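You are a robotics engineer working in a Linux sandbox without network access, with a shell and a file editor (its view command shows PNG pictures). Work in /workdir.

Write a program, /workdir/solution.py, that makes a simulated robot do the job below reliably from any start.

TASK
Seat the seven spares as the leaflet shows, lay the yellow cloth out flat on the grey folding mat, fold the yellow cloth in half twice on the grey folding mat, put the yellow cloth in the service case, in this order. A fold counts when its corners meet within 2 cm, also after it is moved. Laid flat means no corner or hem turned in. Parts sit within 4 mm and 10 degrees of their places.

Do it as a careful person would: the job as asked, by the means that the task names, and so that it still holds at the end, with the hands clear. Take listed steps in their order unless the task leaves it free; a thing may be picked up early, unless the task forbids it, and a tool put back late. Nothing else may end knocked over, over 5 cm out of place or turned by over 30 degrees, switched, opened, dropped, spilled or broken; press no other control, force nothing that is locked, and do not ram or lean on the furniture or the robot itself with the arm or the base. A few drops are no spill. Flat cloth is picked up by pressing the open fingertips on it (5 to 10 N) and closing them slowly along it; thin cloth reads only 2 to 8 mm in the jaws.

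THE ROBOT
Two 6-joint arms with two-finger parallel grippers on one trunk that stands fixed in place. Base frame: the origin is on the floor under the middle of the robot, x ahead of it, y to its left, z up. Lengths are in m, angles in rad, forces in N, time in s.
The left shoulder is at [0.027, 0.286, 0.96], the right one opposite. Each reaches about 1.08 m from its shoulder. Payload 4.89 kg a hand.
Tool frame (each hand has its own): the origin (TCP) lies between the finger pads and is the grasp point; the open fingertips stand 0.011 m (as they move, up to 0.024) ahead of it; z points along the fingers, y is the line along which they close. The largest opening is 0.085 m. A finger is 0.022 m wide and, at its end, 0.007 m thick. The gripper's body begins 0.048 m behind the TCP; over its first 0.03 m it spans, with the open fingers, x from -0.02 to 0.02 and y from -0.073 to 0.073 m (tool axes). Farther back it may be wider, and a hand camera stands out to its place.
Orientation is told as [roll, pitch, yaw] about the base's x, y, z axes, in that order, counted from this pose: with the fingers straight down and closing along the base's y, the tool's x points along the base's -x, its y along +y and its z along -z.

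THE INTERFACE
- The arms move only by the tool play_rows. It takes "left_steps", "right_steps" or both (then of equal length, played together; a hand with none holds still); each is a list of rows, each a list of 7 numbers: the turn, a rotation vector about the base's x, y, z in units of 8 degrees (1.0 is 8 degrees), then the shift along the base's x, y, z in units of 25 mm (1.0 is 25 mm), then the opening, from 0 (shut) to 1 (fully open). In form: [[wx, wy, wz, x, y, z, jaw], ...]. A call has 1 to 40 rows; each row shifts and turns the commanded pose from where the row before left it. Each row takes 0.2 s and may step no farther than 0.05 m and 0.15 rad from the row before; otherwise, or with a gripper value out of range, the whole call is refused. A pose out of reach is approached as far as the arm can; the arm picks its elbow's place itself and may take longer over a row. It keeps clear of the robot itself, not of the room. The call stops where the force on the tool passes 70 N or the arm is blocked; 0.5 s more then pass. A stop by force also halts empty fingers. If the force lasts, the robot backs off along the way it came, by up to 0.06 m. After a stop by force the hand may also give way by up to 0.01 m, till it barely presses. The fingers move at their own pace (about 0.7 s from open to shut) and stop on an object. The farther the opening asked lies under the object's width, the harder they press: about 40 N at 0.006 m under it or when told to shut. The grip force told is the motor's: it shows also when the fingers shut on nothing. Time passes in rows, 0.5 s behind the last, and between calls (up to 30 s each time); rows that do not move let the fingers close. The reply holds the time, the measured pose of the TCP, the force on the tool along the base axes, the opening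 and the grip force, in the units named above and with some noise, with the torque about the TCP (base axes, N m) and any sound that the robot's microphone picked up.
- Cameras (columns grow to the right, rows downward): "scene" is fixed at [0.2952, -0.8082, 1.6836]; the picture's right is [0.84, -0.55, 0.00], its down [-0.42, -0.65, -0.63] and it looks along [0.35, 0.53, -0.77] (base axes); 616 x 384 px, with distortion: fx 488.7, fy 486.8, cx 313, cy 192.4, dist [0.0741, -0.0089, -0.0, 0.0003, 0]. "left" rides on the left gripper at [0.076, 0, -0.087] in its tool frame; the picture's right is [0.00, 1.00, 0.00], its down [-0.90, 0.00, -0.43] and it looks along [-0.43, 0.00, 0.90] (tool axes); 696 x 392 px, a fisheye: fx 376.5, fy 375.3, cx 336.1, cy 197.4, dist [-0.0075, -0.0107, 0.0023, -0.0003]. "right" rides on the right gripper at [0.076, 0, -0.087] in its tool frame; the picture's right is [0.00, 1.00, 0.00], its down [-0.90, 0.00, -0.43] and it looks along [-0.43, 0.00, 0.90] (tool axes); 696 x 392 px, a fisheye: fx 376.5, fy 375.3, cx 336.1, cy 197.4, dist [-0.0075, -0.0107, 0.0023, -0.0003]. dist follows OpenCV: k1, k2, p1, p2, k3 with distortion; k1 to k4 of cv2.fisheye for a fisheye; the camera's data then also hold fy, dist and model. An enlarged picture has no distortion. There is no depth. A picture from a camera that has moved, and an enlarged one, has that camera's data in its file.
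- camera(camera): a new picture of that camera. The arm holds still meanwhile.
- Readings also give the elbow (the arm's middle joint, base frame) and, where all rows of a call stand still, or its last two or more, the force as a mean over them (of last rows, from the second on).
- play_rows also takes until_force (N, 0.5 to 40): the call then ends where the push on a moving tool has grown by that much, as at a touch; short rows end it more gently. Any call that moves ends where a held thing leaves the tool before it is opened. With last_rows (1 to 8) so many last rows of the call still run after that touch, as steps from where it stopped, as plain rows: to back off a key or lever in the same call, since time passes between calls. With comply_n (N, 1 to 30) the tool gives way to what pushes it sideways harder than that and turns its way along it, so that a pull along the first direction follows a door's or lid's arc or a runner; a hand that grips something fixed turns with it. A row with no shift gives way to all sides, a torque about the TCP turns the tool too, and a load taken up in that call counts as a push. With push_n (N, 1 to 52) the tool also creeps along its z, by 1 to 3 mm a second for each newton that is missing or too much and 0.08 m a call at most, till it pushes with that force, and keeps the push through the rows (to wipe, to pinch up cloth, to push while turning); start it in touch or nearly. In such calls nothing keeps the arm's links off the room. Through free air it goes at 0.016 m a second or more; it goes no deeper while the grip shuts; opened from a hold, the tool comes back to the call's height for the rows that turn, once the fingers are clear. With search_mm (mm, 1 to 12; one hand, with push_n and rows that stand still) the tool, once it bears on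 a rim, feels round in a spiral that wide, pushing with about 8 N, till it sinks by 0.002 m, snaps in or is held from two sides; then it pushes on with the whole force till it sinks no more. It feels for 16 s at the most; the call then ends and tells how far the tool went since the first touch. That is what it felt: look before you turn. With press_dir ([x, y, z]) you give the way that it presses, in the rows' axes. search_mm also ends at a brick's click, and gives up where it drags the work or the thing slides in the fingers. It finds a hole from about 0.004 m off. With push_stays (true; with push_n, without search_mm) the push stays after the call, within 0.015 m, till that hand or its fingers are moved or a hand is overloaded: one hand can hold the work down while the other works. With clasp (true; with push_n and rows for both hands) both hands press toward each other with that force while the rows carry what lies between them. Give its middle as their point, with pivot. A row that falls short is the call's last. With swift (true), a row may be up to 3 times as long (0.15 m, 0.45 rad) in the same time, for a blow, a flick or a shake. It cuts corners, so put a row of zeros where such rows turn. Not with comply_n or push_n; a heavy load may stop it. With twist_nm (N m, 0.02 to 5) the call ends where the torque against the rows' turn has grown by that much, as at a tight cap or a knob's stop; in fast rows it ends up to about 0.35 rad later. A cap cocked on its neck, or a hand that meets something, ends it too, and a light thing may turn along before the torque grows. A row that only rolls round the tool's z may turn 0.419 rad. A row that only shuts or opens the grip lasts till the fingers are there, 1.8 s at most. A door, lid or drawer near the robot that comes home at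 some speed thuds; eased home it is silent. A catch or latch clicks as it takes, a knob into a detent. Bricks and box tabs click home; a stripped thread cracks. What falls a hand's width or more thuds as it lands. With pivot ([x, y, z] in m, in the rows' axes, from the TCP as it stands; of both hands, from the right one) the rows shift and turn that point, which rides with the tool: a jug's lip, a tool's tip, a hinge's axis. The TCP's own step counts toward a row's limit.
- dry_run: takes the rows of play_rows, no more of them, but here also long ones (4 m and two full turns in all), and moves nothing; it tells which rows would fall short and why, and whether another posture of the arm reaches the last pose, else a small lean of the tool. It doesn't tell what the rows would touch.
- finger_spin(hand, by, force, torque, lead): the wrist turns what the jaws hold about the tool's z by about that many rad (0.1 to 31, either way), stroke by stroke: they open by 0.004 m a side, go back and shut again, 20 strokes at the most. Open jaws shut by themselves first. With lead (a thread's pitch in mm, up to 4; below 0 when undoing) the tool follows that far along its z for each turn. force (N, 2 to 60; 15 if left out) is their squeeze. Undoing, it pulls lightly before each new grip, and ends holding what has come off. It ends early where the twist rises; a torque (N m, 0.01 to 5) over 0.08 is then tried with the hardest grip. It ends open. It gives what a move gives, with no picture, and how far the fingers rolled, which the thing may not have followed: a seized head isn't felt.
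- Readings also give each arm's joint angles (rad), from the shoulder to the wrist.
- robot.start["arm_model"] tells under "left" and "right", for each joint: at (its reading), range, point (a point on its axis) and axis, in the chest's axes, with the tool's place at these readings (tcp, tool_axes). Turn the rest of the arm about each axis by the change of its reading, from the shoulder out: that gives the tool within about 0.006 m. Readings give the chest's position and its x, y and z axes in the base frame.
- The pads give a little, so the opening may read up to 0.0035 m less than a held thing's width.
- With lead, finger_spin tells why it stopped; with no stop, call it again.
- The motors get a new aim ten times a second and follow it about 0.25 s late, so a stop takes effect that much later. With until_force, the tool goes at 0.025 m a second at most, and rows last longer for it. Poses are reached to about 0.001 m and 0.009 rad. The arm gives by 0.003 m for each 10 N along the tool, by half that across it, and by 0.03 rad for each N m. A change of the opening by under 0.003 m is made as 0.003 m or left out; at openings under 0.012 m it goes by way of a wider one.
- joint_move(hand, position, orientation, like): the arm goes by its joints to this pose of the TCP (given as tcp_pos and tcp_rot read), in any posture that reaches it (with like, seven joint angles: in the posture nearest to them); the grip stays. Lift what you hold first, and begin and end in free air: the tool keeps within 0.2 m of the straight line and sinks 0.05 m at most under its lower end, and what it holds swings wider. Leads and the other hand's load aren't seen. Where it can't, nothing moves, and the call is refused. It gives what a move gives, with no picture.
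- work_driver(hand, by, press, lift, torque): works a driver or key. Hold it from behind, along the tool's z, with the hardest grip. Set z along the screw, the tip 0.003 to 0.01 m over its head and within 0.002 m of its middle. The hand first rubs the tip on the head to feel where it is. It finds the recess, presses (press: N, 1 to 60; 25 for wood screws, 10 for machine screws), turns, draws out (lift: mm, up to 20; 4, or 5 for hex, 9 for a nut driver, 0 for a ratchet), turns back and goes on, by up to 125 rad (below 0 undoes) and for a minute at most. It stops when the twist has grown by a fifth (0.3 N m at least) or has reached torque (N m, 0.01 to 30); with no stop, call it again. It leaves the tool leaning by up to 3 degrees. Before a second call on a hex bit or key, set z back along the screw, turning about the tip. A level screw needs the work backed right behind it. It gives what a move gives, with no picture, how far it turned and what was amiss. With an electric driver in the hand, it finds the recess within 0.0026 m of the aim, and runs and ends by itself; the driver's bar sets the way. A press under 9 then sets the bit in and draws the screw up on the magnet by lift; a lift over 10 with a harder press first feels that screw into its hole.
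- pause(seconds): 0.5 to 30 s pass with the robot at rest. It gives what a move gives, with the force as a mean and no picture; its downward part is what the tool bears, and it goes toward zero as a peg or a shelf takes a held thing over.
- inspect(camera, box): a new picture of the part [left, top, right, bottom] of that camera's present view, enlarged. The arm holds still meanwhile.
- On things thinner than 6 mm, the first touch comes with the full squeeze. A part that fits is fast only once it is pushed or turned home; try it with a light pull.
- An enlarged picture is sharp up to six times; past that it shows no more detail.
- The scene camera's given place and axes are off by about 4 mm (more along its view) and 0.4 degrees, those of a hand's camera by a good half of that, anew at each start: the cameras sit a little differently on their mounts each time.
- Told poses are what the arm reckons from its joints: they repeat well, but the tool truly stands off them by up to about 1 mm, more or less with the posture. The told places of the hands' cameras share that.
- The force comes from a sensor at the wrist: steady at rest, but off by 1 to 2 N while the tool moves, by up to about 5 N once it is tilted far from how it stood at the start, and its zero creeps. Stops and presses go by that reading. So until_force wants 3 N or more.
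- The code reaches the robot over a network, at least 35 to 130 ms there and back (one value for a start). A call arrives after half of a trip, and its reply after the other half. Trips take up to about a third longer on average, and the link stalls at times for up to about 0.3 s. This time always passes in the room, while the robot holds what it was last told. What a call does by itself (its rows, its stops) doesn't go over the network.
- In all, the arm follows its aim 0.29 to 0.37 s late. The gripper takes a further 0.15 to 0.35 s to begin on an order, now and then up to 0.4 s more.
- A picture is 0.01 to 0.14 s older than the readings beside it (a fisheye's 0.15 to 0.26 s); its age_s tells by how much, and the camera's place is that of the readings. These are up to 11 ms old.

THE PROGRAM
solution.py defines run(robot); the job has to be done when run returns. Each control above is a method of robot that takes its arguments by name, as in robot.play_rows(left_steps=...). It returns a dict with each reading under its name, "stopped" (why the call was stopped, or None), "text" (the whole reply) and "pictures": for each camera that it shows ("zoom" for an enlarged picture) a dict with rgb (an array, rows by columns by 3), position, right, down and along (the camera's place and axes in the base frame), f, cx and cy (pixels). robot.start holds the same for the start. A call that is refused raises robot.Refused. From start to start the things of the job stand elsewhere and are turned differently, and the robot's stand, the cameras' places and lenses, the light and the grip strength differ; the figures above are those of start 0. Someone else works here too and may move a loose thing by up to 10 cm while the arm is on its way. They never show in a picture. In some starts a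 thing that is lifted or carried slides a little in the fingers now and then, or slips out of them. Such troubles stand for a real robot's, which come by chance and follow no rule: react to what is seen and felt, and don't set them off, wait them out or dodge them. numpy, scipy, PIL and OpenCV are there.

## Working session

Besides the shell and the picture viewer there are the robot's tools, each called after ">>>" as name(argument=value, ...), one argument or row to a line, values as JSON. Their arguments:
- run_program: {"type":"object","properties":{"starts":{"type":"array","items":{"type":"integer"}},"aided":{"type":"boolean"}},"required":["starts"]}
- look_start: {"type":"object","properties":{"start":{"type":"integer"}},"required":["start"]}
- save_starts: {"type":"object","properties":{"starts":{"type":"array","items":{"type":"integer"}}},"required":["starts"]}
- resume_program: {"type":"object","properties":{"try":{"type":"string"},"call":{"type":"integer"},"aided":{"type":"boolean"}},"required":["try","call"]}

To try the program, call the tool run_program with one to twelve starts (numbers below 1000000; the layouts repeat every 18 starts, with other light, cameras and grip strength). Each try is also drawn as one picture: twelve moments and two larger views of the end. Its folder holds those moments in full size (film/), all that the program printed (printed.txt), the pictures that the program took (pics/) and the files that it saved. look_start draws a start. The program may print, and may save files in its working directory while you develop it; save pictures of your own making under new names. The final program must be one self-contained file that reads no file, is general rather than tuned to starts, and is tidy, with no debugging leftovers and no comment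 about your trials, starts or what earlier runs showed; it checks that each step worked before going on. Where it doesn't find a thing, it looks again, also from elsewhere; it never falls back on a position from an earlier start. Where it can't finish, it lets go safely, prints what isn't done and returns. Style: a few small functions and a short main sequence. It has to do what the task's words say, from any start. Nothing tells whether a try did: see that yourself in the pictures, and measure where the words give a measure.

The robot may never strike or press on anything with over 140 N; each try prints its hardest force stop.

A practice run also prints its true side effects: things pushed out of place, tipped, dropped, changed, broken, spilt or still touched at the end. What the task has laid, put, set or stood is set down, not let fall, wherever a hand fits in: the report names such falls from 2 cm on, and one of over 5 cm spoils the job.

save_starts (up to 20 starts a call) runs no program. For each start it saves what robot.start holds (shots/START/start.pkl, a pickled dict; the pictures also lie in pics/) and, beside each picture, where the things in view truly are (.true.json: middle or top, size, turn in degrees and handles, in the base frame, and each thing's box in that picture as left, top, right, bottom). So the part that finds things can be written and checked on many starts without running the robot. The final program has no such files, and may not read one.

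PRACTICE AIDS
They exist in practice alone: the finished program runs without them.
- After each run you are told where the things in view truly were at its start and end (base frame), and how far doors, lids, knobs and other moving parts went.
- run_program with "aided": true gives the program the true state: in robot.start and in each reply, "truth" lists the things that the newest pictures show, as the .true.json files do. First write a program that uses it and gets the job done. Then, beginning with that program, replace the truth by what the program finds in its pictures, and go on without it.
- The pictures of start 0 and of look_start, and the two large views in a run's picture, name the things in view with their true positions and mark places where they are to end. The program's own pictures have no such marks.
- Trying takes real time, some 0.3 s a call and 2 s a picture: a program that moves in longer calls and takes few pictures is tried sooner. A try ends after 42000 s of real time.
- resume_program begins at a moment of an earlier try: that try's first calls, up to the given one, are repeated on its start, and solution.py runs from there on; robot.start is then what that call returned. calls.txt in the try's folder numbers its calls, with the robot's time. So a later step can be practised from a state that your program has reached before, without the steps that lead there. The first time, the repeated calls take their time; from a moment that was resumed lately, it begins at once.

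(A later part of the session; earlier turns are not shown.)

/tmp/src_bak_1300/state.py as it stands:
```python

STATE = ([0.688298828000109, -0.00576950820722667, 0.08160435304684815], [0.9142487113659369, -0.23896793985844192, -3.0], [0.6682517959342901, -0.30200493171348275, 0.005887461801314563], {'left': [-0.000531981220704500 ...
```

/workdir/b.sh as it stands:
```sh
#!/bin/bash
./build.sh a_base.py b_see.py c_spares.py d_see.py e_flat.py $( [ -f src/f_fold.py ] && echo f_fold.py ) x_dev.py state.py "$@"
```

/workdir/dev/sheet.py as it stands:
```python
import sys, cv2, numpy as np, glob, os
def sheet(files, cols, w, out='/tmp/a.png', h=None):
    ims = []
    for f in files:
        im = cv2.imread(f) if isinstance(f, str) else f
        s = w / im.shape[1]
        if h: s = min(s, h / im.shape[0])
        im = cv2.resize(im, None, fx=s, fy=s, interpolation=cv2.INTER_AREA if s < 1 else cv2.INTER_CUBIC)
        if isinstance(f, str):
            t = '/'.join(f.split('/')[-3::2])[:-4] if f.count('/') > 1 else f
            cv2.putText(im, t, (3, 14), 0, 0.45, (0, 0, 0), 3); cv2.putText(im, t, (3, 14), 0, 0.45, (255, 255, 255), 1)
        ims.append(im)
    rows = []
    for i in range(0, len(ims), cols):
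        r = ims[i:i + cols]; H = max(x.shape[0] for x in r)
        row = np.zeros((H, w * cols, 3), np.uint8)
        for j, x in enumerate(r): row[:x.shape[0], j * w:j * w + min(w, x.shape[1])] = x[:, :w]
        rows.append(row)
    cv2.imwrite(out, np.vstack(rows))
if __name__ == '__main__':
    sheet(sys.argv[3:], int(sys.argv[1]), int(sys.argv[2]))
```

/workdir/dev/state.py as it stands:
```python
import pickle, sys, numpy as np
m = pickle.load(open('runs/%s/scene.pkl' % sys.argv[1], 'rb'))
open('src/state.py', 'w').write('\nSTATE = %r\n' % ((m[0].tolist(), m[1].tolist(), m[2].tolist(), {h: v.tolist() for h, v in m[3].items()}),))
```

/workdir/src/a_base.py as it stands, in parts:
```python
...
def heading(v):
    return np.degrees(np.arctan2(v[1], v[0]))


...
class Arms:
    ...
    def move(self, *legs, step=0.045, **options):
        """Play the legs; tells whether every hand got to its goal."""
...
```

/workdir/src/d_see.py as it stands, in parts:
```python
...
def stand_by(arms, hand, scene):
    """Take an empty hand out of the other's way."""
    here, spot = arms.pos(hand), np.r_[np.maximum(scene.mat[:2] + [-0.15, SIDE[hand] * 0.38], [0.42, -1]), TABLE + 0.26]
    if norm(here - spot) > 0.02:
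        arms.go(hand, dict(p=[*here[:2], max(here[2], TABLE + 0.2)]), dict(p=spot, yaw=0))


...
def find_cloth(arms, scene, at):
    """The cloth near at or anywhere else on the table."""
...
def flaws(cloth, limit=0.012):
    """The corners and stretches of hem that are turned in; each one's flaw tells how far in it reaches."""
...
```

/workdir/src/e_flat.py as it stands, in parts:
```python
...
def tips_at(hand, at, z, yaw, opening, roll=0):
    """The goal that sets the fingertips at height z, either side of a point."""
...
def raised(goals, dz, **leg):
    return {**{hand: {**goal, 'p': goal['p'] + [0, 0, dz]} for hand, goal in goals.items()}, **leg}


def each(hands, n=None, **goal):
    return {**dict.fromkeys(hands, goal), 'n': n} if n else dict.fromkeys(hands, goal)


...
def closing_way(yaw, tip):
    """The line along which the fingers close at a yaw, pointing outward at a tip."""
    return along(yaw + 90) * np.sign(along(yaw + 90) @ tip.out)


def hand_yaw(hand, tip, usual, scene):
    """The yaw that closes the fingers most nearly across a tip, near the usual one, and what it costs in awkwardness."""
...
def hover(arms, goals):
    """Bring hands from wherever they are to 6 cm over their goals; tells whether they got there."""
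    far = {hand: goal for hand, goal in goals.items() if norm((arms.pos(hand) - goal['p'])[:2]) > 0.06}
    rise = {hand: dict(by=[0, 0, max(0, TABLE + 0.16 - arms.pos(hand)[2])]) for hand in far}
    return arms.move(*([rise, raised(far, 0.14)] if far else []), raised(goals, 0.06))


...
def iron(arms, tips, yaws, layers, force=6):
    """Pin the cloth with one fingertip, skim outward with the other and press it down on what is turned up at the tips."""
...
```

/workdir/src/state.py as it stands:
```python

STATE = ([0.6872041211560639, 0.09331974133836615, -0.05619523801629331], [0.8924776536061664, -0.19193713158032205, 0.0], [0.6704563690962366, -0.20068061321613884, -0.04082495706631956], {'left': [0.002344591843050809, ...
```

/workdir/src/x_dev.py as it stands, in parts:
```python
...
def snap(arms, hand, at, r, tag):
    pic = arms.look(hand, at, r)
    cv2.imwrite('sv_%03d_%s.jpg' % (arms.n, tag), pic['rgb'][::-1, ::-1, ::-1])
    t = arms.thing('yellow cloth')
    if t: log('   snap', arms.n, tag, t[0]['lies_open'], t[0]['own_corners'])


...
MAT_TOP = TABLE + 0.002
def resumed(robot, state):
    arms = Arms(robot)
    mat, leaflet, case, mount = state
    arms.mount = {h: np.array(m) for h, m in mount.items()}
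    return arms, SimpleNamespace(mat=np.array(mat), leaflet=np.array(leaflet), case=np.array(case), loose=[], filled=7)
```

>>> resume_program(
  try="040_start5",
  call=98,
  aided=true,
)

```text
start 5: the program ran to its end; ended at 307 s after 70 calls; force stops 0; side effects: none; picture: runs/041_start5/film.png
truly, at the start (base frame, m): oil bottle middle [0.745, -0.353, 0.782], turned -79.0 degrees; grease pot middle [0.556, -0.467, 0.762], turned -44.0 degrees; filter cartridge middle [0.623, -0.359, 0.764], turned -164.0 degrees; spare relay middle [0.72, -0.419, 0.762], turned -159.0 degrees; shock absorber middle [0.656, -0.448, 0.77], turned -2.0 degrees; suction cup middle [0.812, -0.382, 0.761], turned -62.0 degrees; suction cup middle [0.687, -0.347, 0.761], turned 118.0 degrees; yellow cloth middle [0.692, 0.316, 0.759], its own corners [[0.726, 0.387, 0.741], [0.675, 0.313, 0.742], [0.617, 0.207, 0.743], [0.639, 0.377, 0.745]], 27% lying open; grey folding mat top [0.688, 0.093, 0.742], turned -90.0 degrees; case top [0.611, -0.2, 0.744], turned -90.0 degrees; service case middle [0.67, -0.2, 0.752], turned -90.0 degrees; leaflet middle [0.985, -0.148, 0.873], turned -90.0 degrees
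truly, at the end (base frame, m): oil bottle middle [0.745, -0.353, 0.782], turned -79.0 degrees; grease pot middle [0.556, -0.467, 0.762], turned -44.0 degrees; filter cartridge middle [0.623, -0.359, 0.764], turned -164.0 degrees; spare relay middle [0.72, -0.419, 0.762], turned -159.0 degrees; shock absorber middle [0.656, -0.448, 0.77], turned -2.0 degrees; suction cup middle [0.812, -0.382, 0.761], turned -62.0 degrees; suction cup middle [0.687, -0.347, 0.761], turned 118.0 degrees; yellow cloth middle [0.675, 0.087, 0.743], its own corners [[0.543, -0.055, 0.747], [0.809, -0.039, 0.759], [0.807, 0.224, 0.743], [0.541, 0.215, 0.743]], 100% lying open; grey folding mat top [0.688, 0.093, 0.742], turned -90.0 degrees; case top [0.611, -0.2, 0.744], turned -90.0 degrees; service case middle [0.67, -0.2, 0.752], turned -90.0 degrees
```

```bash
cd /workdir; cut -c1-190 runs/041_start5/log.txt; python3 dev/sheet.py 6 280 $(ls runs/041_start5/sv_*.jpg | grep -v left)
```

```text
   cloth 5 left area 1.00 0.99 [[0.542, -0.055, 0.747], [0.793, -0.023, 0.754], [0.806, 0.225, 0.743], [0.543, 0.212, 0.75]]
   flaws [([0.814, -0.044], -43, 38), ([0.53, 0.221], 136, 32)] sides [0.2764 0.2726 0.2761 0.2749] diag [0.39  0.388]
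   snap 9 before 0.99 [[0.542, -0.055, 0.747], [0.793, -0.023, 0.754], [0.806, 0.225, 0.743], [0.543, 0.212, 0.75]]
 12  198s( 335) ironed   right p=[ 0.5627 -0.0266  0.7653] a=[-43.  -0.   0.] w=0.0456 F=[0.7 2.8 5.3] g=1
   snap 15 after6 0.99 [[0.542, -0.055, 0.747], [0.793, -0.023, 0.754], [0.806, 0.225, 0.743], [0.543, 0.212, 0.75]]
 18  210s( 351) ironed   right p=[ 0.5625 -0.0269  0.7645] a=[-43.   0.   1.] w=0.0479 F=[ 2.4  5.  19.5] g=7
  SHORT 19 right [  0.5625  -0.0269   0.8145 -43.3156   0.2865   0.5157   0.048 ] [ 0.56   -0.0285  0.8055] [-43.3156  -0.1146  -0.1146] ["right joints allow a turn about the tool's z of: [1
   snap 21 after20 0.99 [[0.542, -0.055, 0.747], [0.793, -0.023, 0.754], [0.806, 0.225, 0.743], [0.544, 0.212, 0.75]]
   snap 24 before 0.99 [[0.542, -0.055, 0.747], [0.793, -0.023, 0.754], [0.806, 0.225, 0.743], [0.544, 0.212, 0.75]]
 27  227s( 372) ironed   right p=[ 0.79   -0.0053  0.7608] a=[32.  0.  0.] w=0.0665 F=[-2.8  1.   5.8] g=2
   snap 30 after6 0.99 [[0.542, -0.055, 0.747], [0.807, -0.036, 0.759], [0.806, 0.225, 0.743], [0.543, 0.212, 0.75]]
 33  240s( 392) ironed   right p=[ 0.7919 -0.0071  0.759 ] a=[32.  0. -0.] w=0.0704 F=[-2.7 -0.9 18.9] g=10
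  STOPPED 34 stopped in row 3 (right hand): the held thing left the tool; the commanded pose is now the measured one
  SHORT 34 right [ 0.7919 -0.0071  0.809  31.7992  0.1146 -0.2292  0.0664] [ 0.7913 -0.0074  0.7997] [31.7992 -0.1146  0.1719] ["right joints allow a turn about the tool's z of: [3.142, -2.7
   snap 36 after20 1.0 [[0.543, -0.055, 0.747], [0.81, -0.04, 0.759], [0.806, 0.225, 0.743], [0.545, 0.211, 0.75]]
   snap 40 before 1.0 [[0.543, -0.055, 0.747], [0.81, -0.04, 0.759], [0.806, 0.225, 0.743], [0.545, 0.211, 0.75]]
 43  259s( 415) ironed   left  p=[0.7824 0.2019 0.7646] a=[-44.  -0.   0.] w=0.0485 F=[-2.8 -0.1  5. ] g=0
   snap 46 after6 1.0 [[0.543, -0.055, 0.747], [0.809, -0.039, 0.759], [0.807, 0.224, 0.743], [0.545, 0.211, 0.75]]
 49  270s( 430) ironed   left  p=[0.7826 0.2031 0.764 ] a=[-44.  -0.   0.] w=0.0491 F=[-8.7  0.5 19.4] g=6
  STOPPED 50 stopped in row 3 (left hand): the held thing left the tool; the commanded pose is now the measured one
  SHORT 50 left [  0.7826   0.2031   0.814  -43.7167  -0.1719   0.1146   0.048 ] [0.7826 0.2036 0.803 ] [-43.6021  -0.1146   0.1146] ["left joints allow a turn about the tool's z of: [2.269,
   snap 52 after20 1.0 [[0.543, -0.055, 0.747], [0.809, -0.039, 0.759], [0.807, 0.224, 0.743], [0.545, 0.211, 0.75]]
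   snap 55 before 1.0 [[0.543, -0.055, 0.747], [0.809, -0.039, 0.759], [0.807, 0.224, 0.743], [0.545, 0.211, 0.75]]
 58  287s( 451) ironed   left  p=[0.5608 0.1922 0.7616] a=[-134.    0.    0.] w=0.0604 F=[ 0.1 -0.8  4.7] g=2
   snap 61 after6 1.0 [[0.543, -0.055, 0.747], [0.809, -0.039, 0.759], [0.807, 0.224, 0.743], [0.542, 0.214, 0.746]]
 64  298s( 471) ironed   left  p=[0.5604 0.1925 0.7621] a=[-134.   -0.    1.] w=0.0585 F=[-3.1 -3.9 19.9] g=6
  SHORT 65 left [   0.5604    0.1925    0.8121 -133.7856   -0.        0.6875    0.0597] [0.5586 0.194  0.8037] [-133.7856    0.1719    0.1719] ["left joints allow a turn about the tool's z o
   snap 67 after20 1.0 [[0.543, -0.055, 0.747], [0.809, -0.039, 0.759], [0.807, 0.224, 0.743], [0.541, 0.215, 0.743]]
   cloth 70 left area 1.02 1.0 [[0.543, -0.055, 0.747], [0.809, -0.039, 0.759], [0.807, 0.224, 0.743], [0.541, 0.215, 0.743]]
   flaws [([0.532, 0.221], 136, 18)] sides [0.278  0.2736 0.2753 0.275 ] diag [0.39  0.389]
```

View /tmp/a.png

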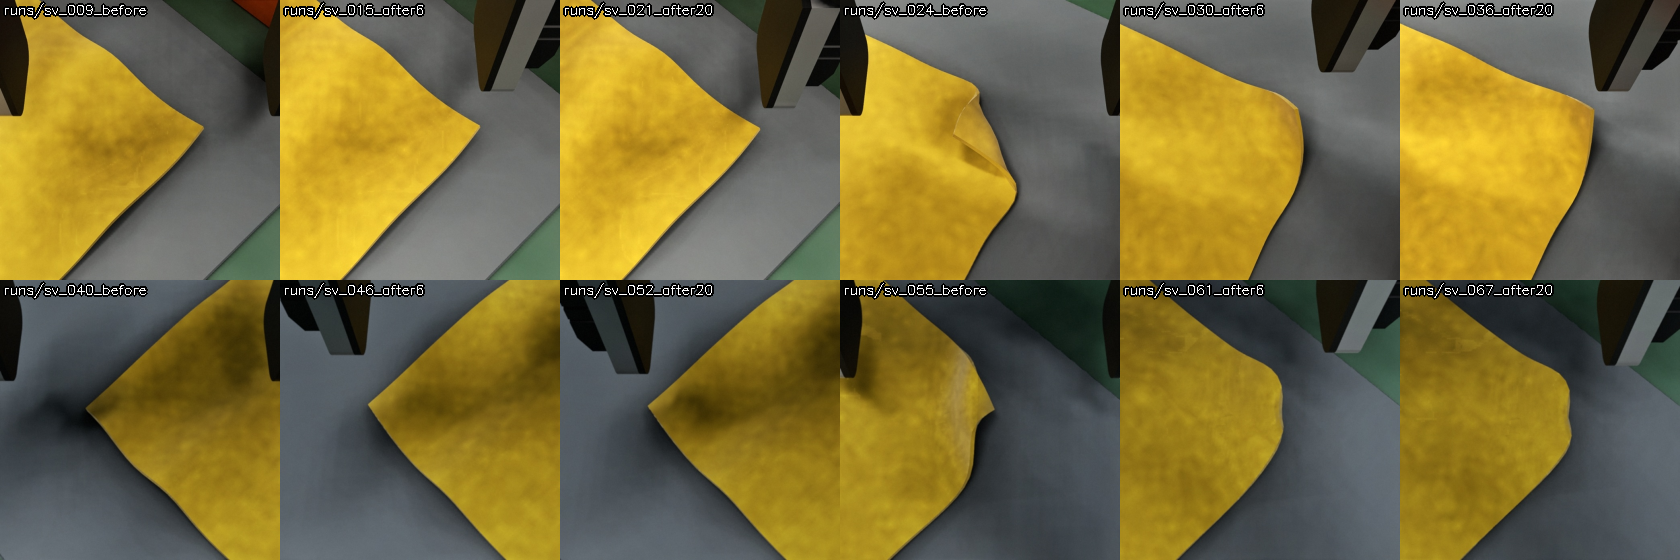

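```bash
cd /workdir; cat > src/m_z2.py <<'EOF'


def arch(arms, hand, tip, yaw, at, span, close, reopen=True):
    out = closing_way(yaw, tip)
    def goal(w, z=0.001):
        return {hand: tips_at(hand, tip.at - out * (at + 0.0035 + w / 2), MAT_TOP + z, yaw, w)}
    g = goal(span)
    arms.move({hand: {**g[hand], 'p': g[hand]['p'] + [*-0.016 * out, 0.03]}}, each([hand], 3), {hand: {**g[hand], 'p': g[hand]['p'] + [*-0.012 * out, 0.016]}, 'n': 2}, {**raised(g, 0.001), 'n': 4}, step=0.02)
    arms.move(each([hand], 4), {**goal(span - close), 'n': 5}, each([hand], 3), push_n=7)
    snap(arms, hand, np.r_[tip.at - 0.02 * tip.out, 0.75], 0.04, 'arch%d' % (close * 1000))
    if reopen: arms.move({**goal(span), 'n': 5}, each([hand], 3), push_n=7)
    arms.move(each([hand], 3, by=[0, 0, 0.05]))
    snap(arms, hand, np.r_[tip.at - 0.02 * tip.out, 0.75], 0.04, 'done%d' % (close * 1000))


def run(robot):
    arms, scene = resumed(robot, STATE)
    cloth = find_cloth(arms, scene, scene.mat)
    found = flaws(cloth)
    tip = found[0]; hand = 'right'
    yaw, cost = hand_yaw(hand, tip, 0, scene); yaw = heading(tip.out) + 90
    stand_by(arms, 'left', scene)
    iron(arms, {hand: tip}, {hand: yaw}, 1)
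    snap(arms, hand, np.r_[tip.at - 0.02 * tip.out, 0.75], 0.04, 'iron')
    g = {hand: tips_at(hand, tip.at - tip.out * 0.025, MAT_TOP + 0.001, yaw, 0.02)}
    arms.move({hand: {**g[hand], 'p': g[hand]['p'] + [*-0.016 * tip.out, 0.03]}}, each([hand], 3), {hand: {**g[hand], 'p': g[hand]['p'] + [*-0.012 * tip.out, 0.016]}, 'n': 2}, {**raised(g, 0.001), 'n': 4})
    arms.move(each([hand], 4), push_n=10, push_stays=True)
    snap(arms, hand, np.r_[tip.at - 0.02 * tip.out, 0.75], 0.04, 'held')
    robot.pause(seconds=20)
    arms.move(each([hand], 3, by=[0, 0, 0.05]))
    snap(arms, hand, np.r_[tip.at - 0.02 * tip.out, 0.75], 0.04, 'long')
    for close in 0.005, 0.01, 0.016:
        arch(arms, hand, tip, yaw, 0.008, 0.036, close)
    stand_by(arms, 'right', scene)
    tip = found[1]; hand = 'left'; yaw = heading(tip.out) - 90
    hover(arms, {hand: tips_at(hand, tip.at - 0.03 * tip.out, MAT_TOP, yaw, 0.036)})
    for close in 0.006, 0.014:
        arch(arms, hand, tip, yaw, 0.012, 0.036, close)
    cloth = find_cloth(arms, scene, scene.mat)
    flaws(cloth)
EOF
./b.sh m_z2.py
```

```text
1427 solution.py
```

>>> resume_program(
  try="040_start5",
  call=98,
  aided=true,
)

```text
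start 5: the program ran to its end; ended at 295 s after 65 calls; force stops 0; side effects: none; picture: runs/042_start5/film.png
truly, at the start (base frame, m): oil bottle middle [0.745, -0.353, 0.782], turned -79.0 degrees; grease pot middle [0.556, -0.467, 0.762], turned -44.0 degrees; filter cartridge middle [0.623, -0.359, 0.764], turned -164.0 degrees; spare relay middle [0.72, -0.419, 0.762], turned -159.0 degrees; shock absorber middle [0.656, -0.448, 0.77], turned -2.0 degrees; suction cup middle [0.812, -0.382, 0.761], turned -62.0 degrees; suction cup middle [0.687, -0.347, 0.761], turned 118.0 degrees; yellow cloth middle [0.692, 0.316, 0.759], its own corners [[0.726, 0.387, 0.741], [0.675, 0.313, 0.742], [0.617, 0.207, 0.743], [0.639, 0.377, 0.745]], 27% lying open; grey folding mat top [0.688, 0.093, 0.742], turned -90.0 degrees; case top [0.611, -0.2, 0.744], turned -90.0 degrees; service case middle [0.67, -0.2, 0.752], turned -90.0 degrees; leaflet middle [0.985, -0.148, 0.873], turned -90.0 degrees
truly, at the end (base frame, m): oil bottle middle [0.745, -0.353, 0.782], turned -79.0 degrees; grease pot middle [0.556, -0.467, 0.762], turned -44.0 degrees; filter cartridge middle [0.623, -0.359, 0.764], turned -164.0 degrees; spare relay middle [0.72, -0.419, 0.762], turned -159.0 degrees; shock absorber middle [0.656, -0.448, 0.77], turned -2.0 degrees; suction cup middle [0.812, -0.382, 0.761], turned -62.0 degrees; suction cup middle [0.687, -0.347, 0.761], turned 118.0 degrees; yellow cloth middle [0.674, 0.088, 0.743], its own corners [[0.545, -0.053, 0.746], [0.812, -0.041, 0.756], [0.806, 0.224, 0.743], [0.543, 0.213, 0.748]], 99% lying open; grey folding mat top [0.688, 0.093, 0.742], turned -90.0 degrees; case top [0.611, -0.2, 0.744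], turned -90.0 degrees; service case middle [0.67, -0.2, 0.752], turned -90.0 degrees
```

```bash
cd /workdir; d=$(ls -d runs/*_start5 | tail -1); cut -c1-190 $d/log.txt; python3 dev/sheet.py 7 250 $(ls $d/sv_*.jpg | grep -v left)
```

```text
   cloth 5 left area 1.00 0.99 [[0.542, -0.055, 0.747], [0.793, -0.023, 0.754], [0.806, 0.225, 0.743], [0.543, 0.212, 0.75]]
   flaws [([0.814, -0.044], -43, 38), ([0.53, 0.222], 136, 33)] sides [0.2764 0.2727 0.2763 0.275 ] diag [0.389 0.389]
  9  195s(  32) ironed   right p=[ 0.7813 -0.0129  0.7606] a=[47.  0.  0.] w=0.0672 F=[-1.1  0.6  6.2] g=2
   snap 12 iron 0.99 [[0.542, -0.055, 0.747], [0.807, -0.035, 0.759], [0.806, 0.225, 0.743], [0.543, 0.212, 0.75]]
   snap 16 held 0.99 [[0.542, -0.055, 0.747], [0.815, -0.041, 0.745], [0.806, 0.225, 0.743], [0.543, 0.212, 0.75]]
   snap 19 long 0.99 [[0.542, -0.055, 0.747], [0.808, -0.036, 0.758], [0.806, 0.225, 0.743], [0.543, 0.212, 0.75]]
   snap 23 arch5 0.99 [[0.544, -0.055, 0.747], [0.815, -0.04, 0.742], [0.806, 0.225, 0.743], [0.544, 0.211, 0.75]]
   snap 27 done5 0.99 [[0.544, -0.055, 0.747], [0.815, -0.041, 0.753], [0.806, 0.225, 0.743], [0.544, 0.211, 0.75]]
   snap 31 arch10 1.0 [[0.545, -0.056, 0.747], [0.818, -0.043, 0.744], [0.806, 0.225, 0.743], [0.545, 0.21, 0.75]]
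   snap 35 done10 1.0 [[0.545, -0.056, 0.747], [0.816, -0.043, 0.754], [0.806, 0.225, 0.743], [0.545, 0.21, 0.75]]
   snap 39 arch16 1.0 [[0.55, -0.059, 0.748], [0.818, -0.043, 0.746], [0.809, 0.221, 0.743], [0.549, 0.205, 0.75]]
   snap 43 done16 0.99 [[0.55, -0.059, 0.748], [0.819, -0.046, 0.753], [0.809, 0.221, 0.743], [0.549, 0.206, 0.75]]
   snap 49 arch6 0.99 [[0.55, -0.059, 0.748], [0.819, -0.046, 0.753], [0.809, 0.221, 0.743], [0.549, 0.205, 0.752]]
   snap 53 done6 0.99 [[0.55, -0.059, 0.748], [0.819, -0.046, 0.753], [0.809, 0.221, 0.743], [0.549, 0.206, 0.75]]
   snap 57 arch14 0.99 [[0.545, -0.053, 0.746], [0.812, -0.041, 0.756], [0.806, 0.224, 0.743], [0.546, 0.209, 0.752]]
   snap 61 done14 0.99 [[0.545, -0.053, 0.746], [0.812, -0.041, 0.756], [0.806, 0.224, 0.743], [0.543, 0.213, 0.748]]
   cloth 64 left area 1.00 0.99 [[0.545, -0.053, 0.746], [0.812, -0.041, 0.756], [0.806, 0.224, 0.743], [0.543, 0.213, 0.748]]
   flaws [([0.53, 0.222], 137, 33)] sides [0.2721 0.2715 0.2782 0.2759] diag [0.385 0.392]
```

View /tmp/a.png

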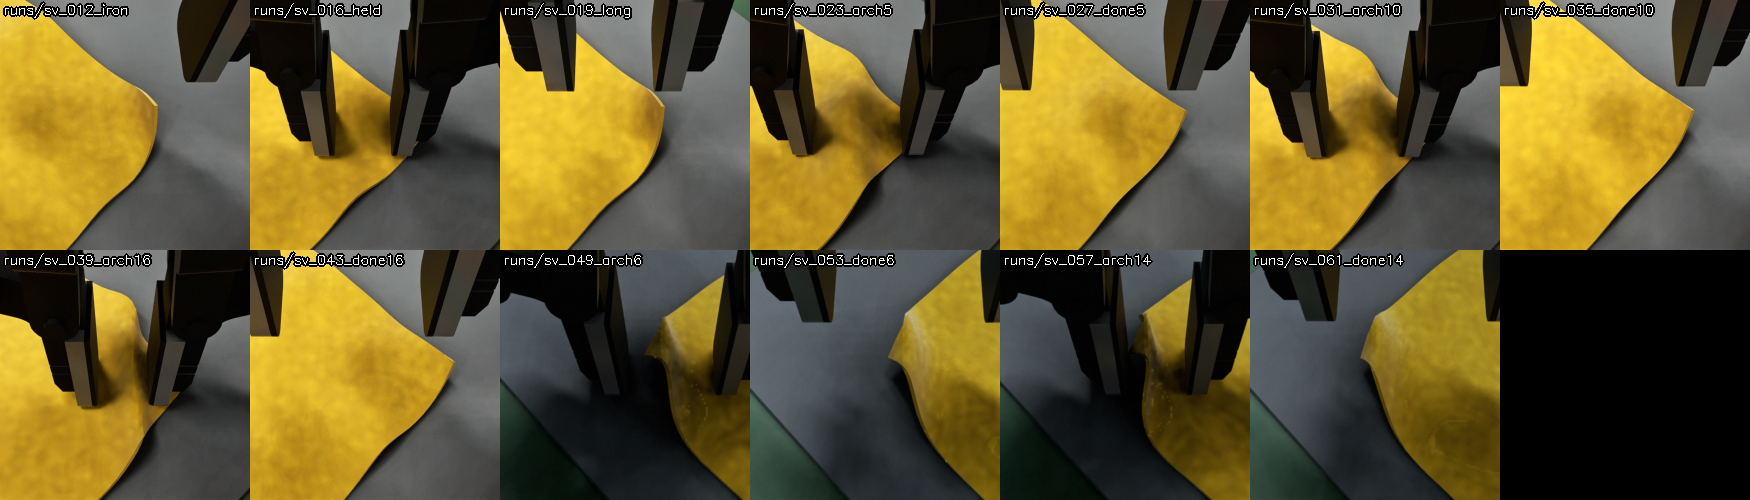

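```bash
cd /workdir; wc -l src/*.py; cat src/a_base.py; cat src/b_see.py
```

```text
  197 src/a_base.py
  135 src/b_see.py
  459 src/c_spares.py
  165 src/d_see.py
  285 src/e_flat.py
   90 src/f_fold.py
   17 src/m_cal.py
   18 src/m_cloth.py
   14 src/m_drop.py
   13 src/m_flat.py
   14 src/m_spares.py
   31 src/m_x1.py
   28 src/m_x2.py
   22 src/m_x3.py
   30 src/m_x4.py
   26 src/m_x5.py
   33 src/m_y1.py
   49 src/m_y2.py
   25 src/m_y3.py
   20 src/m_y4.py
   22 src/m_y5.py
   18 src/m_z1.py
   40 src/m_z2.py
    2 src/state.py
   54 src/x_dev.py
   47 src/x_prim.py
 1854 total
"""Pack the service case: seat the seven spares, then flatten the cloth, fold it twice and stow it."""
from collections import namedtuple
from itertools import chain, permutations
from types import SimpleNamespace

import cv2
import numpy as np
from scipy.ndimage import gaussian_filter1d, maximum_filter1d
from scipy.optimize import least_squares
from scipy.spatial.transform import Rotation
import pickle, time  #D
T0 = time.time()  #D
np.set_printoptions(precision=4, suppress=True, linewidth=200)  #D
def log(*a):  #D
    with open('log.txt', 'a') as f: print(*a, file=f)  #D

HANDS = ('left', 'right')
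ARM_ROOT = {'left': np.array([0.06, 0.42, 0.96]), 'right': np.array([0.06, -0.42, 0.96])}
OPEN = 0.085
TABLE = 0.74


class Unfinished(Exception):
    """A step of the job could not be done."""


# ---------------------------------------------------------------- geometry

def wrap(angle, period=360):
    return (angle + period / 2) % period - period / 2


def heading(v):
    return np.degrees(np.arctan2(v[1], v[0]))


def along(degrees):
    return np.array([np.cos(np.radians(degrees)), np.sin(np.radians(degrees))])


def norm(v):
    return np.linalg.norm(v, axis=-1)


def unit(v):
    return np.asarray(v, float) / (norm(v)[..., None] + 1e-12)


def turned(points, degrees):
    c, s = along(degrees)
    return np.asarray(points, float) @ np.array([[c, s], [-s, c]])


def placed(points, pose):
    """Points given in the frame of a thing at pose (x, y, turn), in the base frame."""
    return pose[:2] + turned(points, pose[2])


def local(points, pose):
    """The reverse of placed."""
    return turned(np.asarray(points)[..., :2] - pose[:2], -pose[2])


def axes(yaw, pitch=0, roll=0):
    """Tool axes; pitch swings the fingers forward and roll to the left, as seen at that yaw."""
    return Rotation.from_euler('xyz', [roll, -pitch, yaw], degrees=True).as_matrix() @ np.diag([-1, 1, -1])


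def tip_ahead(opening):
    return np.interp(opening, [0, 0.02, 0.04, 0.06, OPEN], [0.0245, 0.024, 0.022, 0.0185, 0.011])


def reaches(hand, point, yaw, pitch=0, roll=0):
    """Whether the upper arm and forearm can span the way to the wrist in this pose."""
    fingers = axes(yaw, pitch, roll)[:, 2]
    wrist = point - 0.2421 * fingers - ARM_ROOT[hand]
    offset = np.degrees(np.arcsin(min(1, 0.134 / norm(wrist[:2]))))
    ahead = np.r_[along(heading(wrist) + (offset if hand == 'left' else -offset)), 0]
    link = unit(np.cross(fingers, [-ahead[1], ahead[0], 0]))
    span = wrist - 0.1 * link * np.sign(link @ ahead)
    return np.hypot(span @ ahead, span[2]) < 0.797


def lean(hand, point, yaw, level=False):
    """The least (pitch, roll) that brings a point within reach; level keeps both fingertips equally high."""
    way = along(heading(point - ARM_ROOT[hand]) - yaw)
    if level:
        way = np.array([np.sign(way[0]), 0])
    return way * next((tilt for tilt in range(50) if reaches(hand, point, yaw, *way * tilt)), 50)


# ---------------------------------------------------------------- the robot

class Arms:
    """Moves and looks. A goal holds any of: p (place), by (shift), yaw, tilt (pitch, roll), w (opening)."""

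    def __init__(self, robot):
        self.robot, self.reading = robot, robot.start
        if 'left_tcp_pos' not in self.reading: self.reading = robot.pause(seconds=0.5)  #D
        self.jaw = {hand: OPEN for hand in HANDS}
        self.jaw = {h: min(OPEN, self.width(h)) if self.width(h) > 0.012 else 0. for h in HANDS}  #D
        self.lens = {hand: robot.camera(camera=hand)['pictures'][hand] for hand in HANDS}
        self.mount = {hand: np.zeros(6) for hand in HANDS}
        self.n = 2; self.truth = None  #D

    def pos(self, hand):
        return np.array(self.reading[hand + '_tcp_pos'])

    def angles(self, hand):
        roll, pitch, yaw = np.degrees(self.reading[hand + '_tcp_rot'])
        middle = -35 if hand == 'left' else 35
        return np.array([middle + wrap(yaw - middle), -pitch, roll])

    def width(self, hand):
        return self.reading[hand + '_width']

    def say(s, tag, *hs):  #D
        for h in hs: log('%3d %4.0fs(%4.0f) %-8s %-5s p=%s a=%s w=%.4f F=%s g=%.0f' % (s.n, s.reading['clock'], time.time() - T0, tag, h, s.pos(h), s.angles(h).round(), s.width(h), np.array(s.reading[h + '_ft_force']), s.reading[h + '_finger_force']))  #D
    def thing(s, name):  #D
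        return [t for t in s.truth or [] if name in t['name']]  #D
    def rows(self, legs, step):
        """Rows for the legs, each a dict of goals by hand, and where they end."""
        now = {hand: np.r_[self.pos(hand), self.angles(hand), self.jaw[hand]]
               for hand in HANDS if any(hand in leg for leg in legs)}
        rows = {hand: [] for hand in now}
        for leg in legs:
            then = {}
            for hand, old in now.items():
                goal = leg.get(hand, {})
                point = goal.get('p', old[:3]) + np.array(goal.get('by', (0, 0, 0)))
                yaw = goal.get('yaw', old[3])
                tilt = goal.get('tilt', lean(hand, point, yaw) if 'p' in goal else old[4:6])
                then[hand] = np.r_[point, yaw, tilt, goal.get('w', old[6])]
            count = leg.get('n') or int(max(max(norm((then[h] - now[h])[:3]) / leg.get('step', step),
                                                norm((then[h] - now[h])[3:6]) / 7.5) for h in now)) + 1
            for hand in now:
                path = np.linspace(now[hand], then[hand], count + 1)
                for a, b in zip(path, path[1:]):
                    turn = Rotation.from_matrix(axes(*b[3:6]) @ axes(*a[3:6]).T).as_rotvec(degrees=True)
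                    opening = b[6] if 'n' in leg else then[hand][6]
                    rows[hand].append(np.r_[turn / 8, (b - a)[:3] / 0.025, np.clip(opening / OPEN, 0, 1)].tolist())
            now = then
        return rows, now

    def move(self, *legs, step=0.045, **options):
        """Play the legs; tells whether every hand got to its goal."""
        rows, end = self.rows(legs, step)
        for first in range(0, len(next(iter(rows.values()))), 40):
            steps = {hand + '_steps': rows[hand][first:first + 40] for hand in rows}
            self.reading = self.robot.play_rows(**steps, **options)
            self.n += 1  #D
            if self.reading['stopped']:
                if 'as much as was asked' not in self.reading['stopped']: log('  STOPPED', self.n, self.reading['stopped'])  #D
                break
        self.jaw.update({hand: end[hand][6] for hand in end})
        for h in end:  #D
            if norm(end[h][:3] - self.pos(h)) > 0.008 and not options: log('  SHORT', self.n, h, end[h], self.pos(h), self.angles(h), [l for l in self.reading['text'].split('\n') if not l.startswith(('left_', 'right_', 'chest', 'clock'))])  #D
        if 'sound' in self.reading['text'] or 'hear' in self.reading['text']: log('  SOUND', self.n, [l for l in self.reading['text'].split('\n') if 'sound' in l or 'hear' in l])  #D
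        return not self.reading['stopped'] and all(norm(end[hand][:3] - self.pos(hand)) < 0.006 for hand in end)

    def go(self, hand, *goals, **options):
        return self.move(*[{hand: goal} for goal in goals], **options)

    def park(self, hand):
        """Lift a hand and draw it back to its own side."""
        here = self.pos(hand)
        self.go(hand, dict(p=[*here[:2], max(here[2], TABLE + 0.2)]),
                dict(p=[0.38, 0.58 if hand == 'left' else -0.58, TABLE + 0.42], yaw=0))

    def look(self, hand, at=None, radius=None):
        """A still picture from a hand: its whole view, or enlarged round a point."""
        self.reading = self.robot.pause(seconds=0.5)
        if at is None:
            reply = self.robot.camera(camera=hand)
            self.n += 2; self.truth = reply.get('truth')  #D
            return trued(reply['pictures'][hand], self.mount[hand])
        frame = axes(*self.angles(hand))
        right, down, ahead = np.array([[0, 1, 0], [-0.9, 0, -0.43], [-0.43, 0, 0.9]]) @ frame.T
        view = dict(self.lens[hand], position=self.pos(hand) + frame @ [0.076, 0, -0.087],
                    right=right, down=down, along=ahead)
        rim = project(view, [np.add(at, [*radius * along(a), 0]) for a in range(0, 360, 30)])
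        low = np.clip(rim.min(0), 0, [636, 332])
        high = np.clip(rim.max(0), low + 60, [696, 392])
        reply = self.robot.inspect(camera=hand, box=[int(v) for v in (*low, *high)])
        self.n += 2; self.truth = reply.get('truth')  #D
        return trued(reply['pictures']['zoom'], self.mount[hand])

    def view(self, hand, at, radius, height, yaw=0, pitch=0, back=0.03):
        """Bring a hand as nearly over a point as it reaches, height above the table, and look at the point."""
        point = np.r_[at[:2] - along(yaw) * (back + height * np.tan(np.radians(pitch))), TABLE + height]
        while not reaches(hand, point, yaw, *lean(hand, point, yaw).clip(-10, 10) + [pitch, 0]):
            point[:2] -= 0.005 * unit(point[:2] - ARM_ROOT[hand][:2])
        tilt = (pitch, 0) if reaches(hand, point, yaw, pitch) else lean(hand, point, yaw).clip(-10, 10) + [pitch, 0]
        here = self.pos(hand)
        rise = [dict(p=[*here[:2], min(point[2], TABLE + 0.16)])] if here[2] < min(point[2], TABLE + 0.14) - 0.005 else []
        self.go(hand, *rise, dict(p=point, yaw=yaw, tilt=tilt))
        return self.look(hand, at, radius)


# ---------------------------------------------------------------- pictures

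def trued(pic, mount):
    """The picture with its camera's place and axes corrected by mount (a turn and a shift)."""
    frame = np.array([pic['right'], pic['down'], pic['along']]).T
    right, down, ahead = (frame @ Rotation.from_rotvec(mount[:3]).as_matrix()).T
    return dict(pic, right=right, down=down, along=ahead, position=pic['position'] + frame @ mount[3:])


def project(pic, points):
    frame = np.array([pic['right'], pic['down'], pic['along']]).T
    x, y, z = np.moveaxis((np.asarray(points, float) - pic['position']) @ frame, -1, 0)
    if pic.get('model') == 'fisheye':
        r = np.hypot(x, y) + 1e-12
        angle = np.arctan2(r, z)
        scale = angle * np.polyval([*pic['dist'][::-1], 1], angle ** 2) / r
    else:
        scale = 1 / np.maximum(z, 1e-6)
    return np.stack([pic['cx'] + pic['f'] * x * scale, pic['cy'] + pic.get('fy', pic['f']) * y * scale], -1)


def unproject(pic, pixel, z):
    """Where the ray through a pixel of an enlarged picture meets height z."""
    ray = (pixel - [pic['cx'], pic['cy']]) / pic['f'] @ np.array([pic['right'], pic['down']]) + pic['along']
    return pic['position'] + ray * (z - pic['position'][2]) / ray[2]


def sample(pic, places, z):
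    """The colours at a grid of places (x, y) at height z, NaN where unseen."""
    u, v = np.moveaxis(project(pic, np.dstack([places, np.full(places.shape[:2], z)])), -1, 0).astype(np.float32)
    return cv2.remap(pic['rgb'].astype(np.float32), u, v, cv2.INTER_LINEAR, borderValue=(np.nan,) * 3)


def grid(mid, half, px):
    """Places px apart round mid: rows along x, columns along y."""
    n = round(half / px)
    return mid[:2] + np.dstack(np.mgrid[-n:n + 1, -n:n + 1]) * px


def blur(image, sigma):
    return cv2.GaussianBlur(image, (0, 0), sigma)


def paint(image, colour):
    """How surely each pixel has a colour, from 0 to 1."""
    red, green, blue = np.moveaxis(np.log(image + 12), -1, 0)
    a, b = red - green, blue - green
    grey = (0.2 - abs(a), 0.2 - abs(b), (a + b) / 2 + 0.13)
    margins = {'green': (-0.05 - a, -0.04 - b, a + 0.7), 'red': (a - 1.1,), 'blue': (-0.5 - a, b - 0.05),
               'orange': (a - 0.08, 1 - a, -0.35 - b), 'brown': (a - 0.05, -0.25 - b),
               'amber': (a - 0.05, 0.6 - a, -0.85 - b), 'yellow': (a + 0.02, 0.45 - a, -0.6 - b),
               'pale': (0.18 - abs(a), b + 0.45, green - 5), 'grey': grey, 'dark': (*grey, 5.2 - green),
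               'white': ((green - 5.22) / 6, 0.25 - abs(a)), 'black': ((4.5 - np.maximum(red, green)) / 18,)}[colour]
    return np.nan_to_num(np.clip(0.5 + 12 * np.min(margins, 0), 0, 1))


def edges(image):
    """Edge directions as complex numbers of twice their angle, about 1 long on a clear edge."""
    dx, dy = np.nan_to_num(np.gradient(np.atleast_3d(blur(np.log(image + 25), 1)), axis=(0, 1)))
    field = ((dx + 1j * dy) ** 2).sum(-1)
    return field / (2.5 * blur(abs(field), 3) + 0.002)


def foam_only(image):
    """One channel in which the foam's top stands out from both the dark walls and the orange floors of its pockets."""
    shade = image[..., 2:] - 0.55 * image[..., :1]
    return 100 * np.clip(shade / np.median(np.r_[shade[shade > 8], 25]), 0.4, 1.3)


def circle(radius, x=0, y=0):
    """Outlines are given in mm and kept as rows of (x, y, normal) in m."""
    out = along(np.arange(0, 360, 7.5)).T
    return np.c_[([x, y] + radius * out) / 1000, out]


def stroke(a, b):
    dx, dy = unit(np.subtract(b, a))
    count = int(np.clip(norm(np.subtract(b, a)) / 2.5, 2, 14))
    return np.c_[np.linspace(a, b, count + 2)[1:-1] / 1000, np.tile([dy, -dx], (count, 1))]


def box(dx, dy, x=0, y=0):
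    corners = np.array([[dx, dy], [-dx, dy], [-dx, -dy], [dx, -dy]]) + [x, y]
    return np.vstack([stroke(a, b) for a, b in zip(corners, np.roll(corners, -1, 0))])


def match(pics, marks, mid, reach, px, turns=(0,), floor=TABLE):
    """Scores for every turn and place near mid. A mark is (mm above floor, outline, 'edge', 'rim' or colour, weight)."""
    pad = int(max(norm(shape[:, :2]).max() for _, shape, _, _ in marks) / px) + 2
    half = round(reach / px)
    size = 2 * half + 1
    score, seen = np.zeros((len(turns), size, size), np.float32), np.zeros((size, size))
    for pic in pics:
        maps = {z: sample(pic, grid(mid, (half + pad) * px, px), floor + z / 1000) for z in {mark[0] for mark in marks}}
        fields = {}
        for z, shape, cue, weight in marks:
            if (z, cue) not in fields:
                image = foam_only(maps[z]) if cue == 'rim' else maps[z]
                fields[z, cue] = edges(image) if cue in ('edge', 'rim') else paint(image, cue)
            field = fields[z, cue]
            for k, turn in enumerate(turns):
                cells = np.rint(turned(shape[:, :2], turn) / px).astype(int) + pad
                ways = (turned(shape[:, 2:], turn) @ [1, -1j]) ** 2 if np.iscomplexobj(field) else np.ones(len(shape))
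                for (i, j), way in zip(cells, (ways * weight / len(shape)).tolist()):
                    score[k] += (field[i:i + size, j:j + size] * way).real
        seen += ~np.isnan(maps[z][pad:-pad, pad:-pad, 0])
    return score / np.maximum(seen, min(2, len(pics))) / sum(max(mark[3], 0) for mark in marks)


def locate(pics, marks, mid, reach, px, turns=(0,), floor=TABLE):
    """The best score near mid and its pose (x, y, turn)."""
    score = match(pics, marks, mid, reach, px, turns, floor)
    k, i, j = np.unravel_index(score.argmax(), score.shape)
    return score.max(), np.r_[mid[:2] + (np.array([i, j]) - round(reach / px)) * px, turns[k]]


def calibrate(pics, landmarks, pose, px):
    """How a camera truly sits on its hand, from a thing's landmarks (mark, place on it) in several views."""
    sightings = []
    for pic in pics:
        for mark, spot in landmarks:
            score, at = locate([pic], [mark], placed(spot, pose), 50 * px, px, (pose[2],))
            z = TABLE + mark[0] / 1000
            if score > 0.3:
                sightings.append((pic, project(pic, [*at[:2], z]), z, spot))

    def misses(x):
        seen = [unproject(trued(pic, x[:6]), pixel, z)[:2] - placed(spot, x[6:]) for pic, pixel, z, spot in sightings]
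        return np.r_[np.ravel(seen) / 0.0003, x[:3] / 0.004, x[3:6] / 0.0025]

    fit = least_squares(misses, np.r_[np.zeros(6), pose], loss='soft_l1', x_scale='jac')
    log('   calib', len(sightings), np.degrees(fit.x[:3]), fit.x[3:6] * 1000, fit.x[6:], np.median(abs(fit.fun)) * 0.3)  #D
    return fit.x[:6], fit.x[6:]
```

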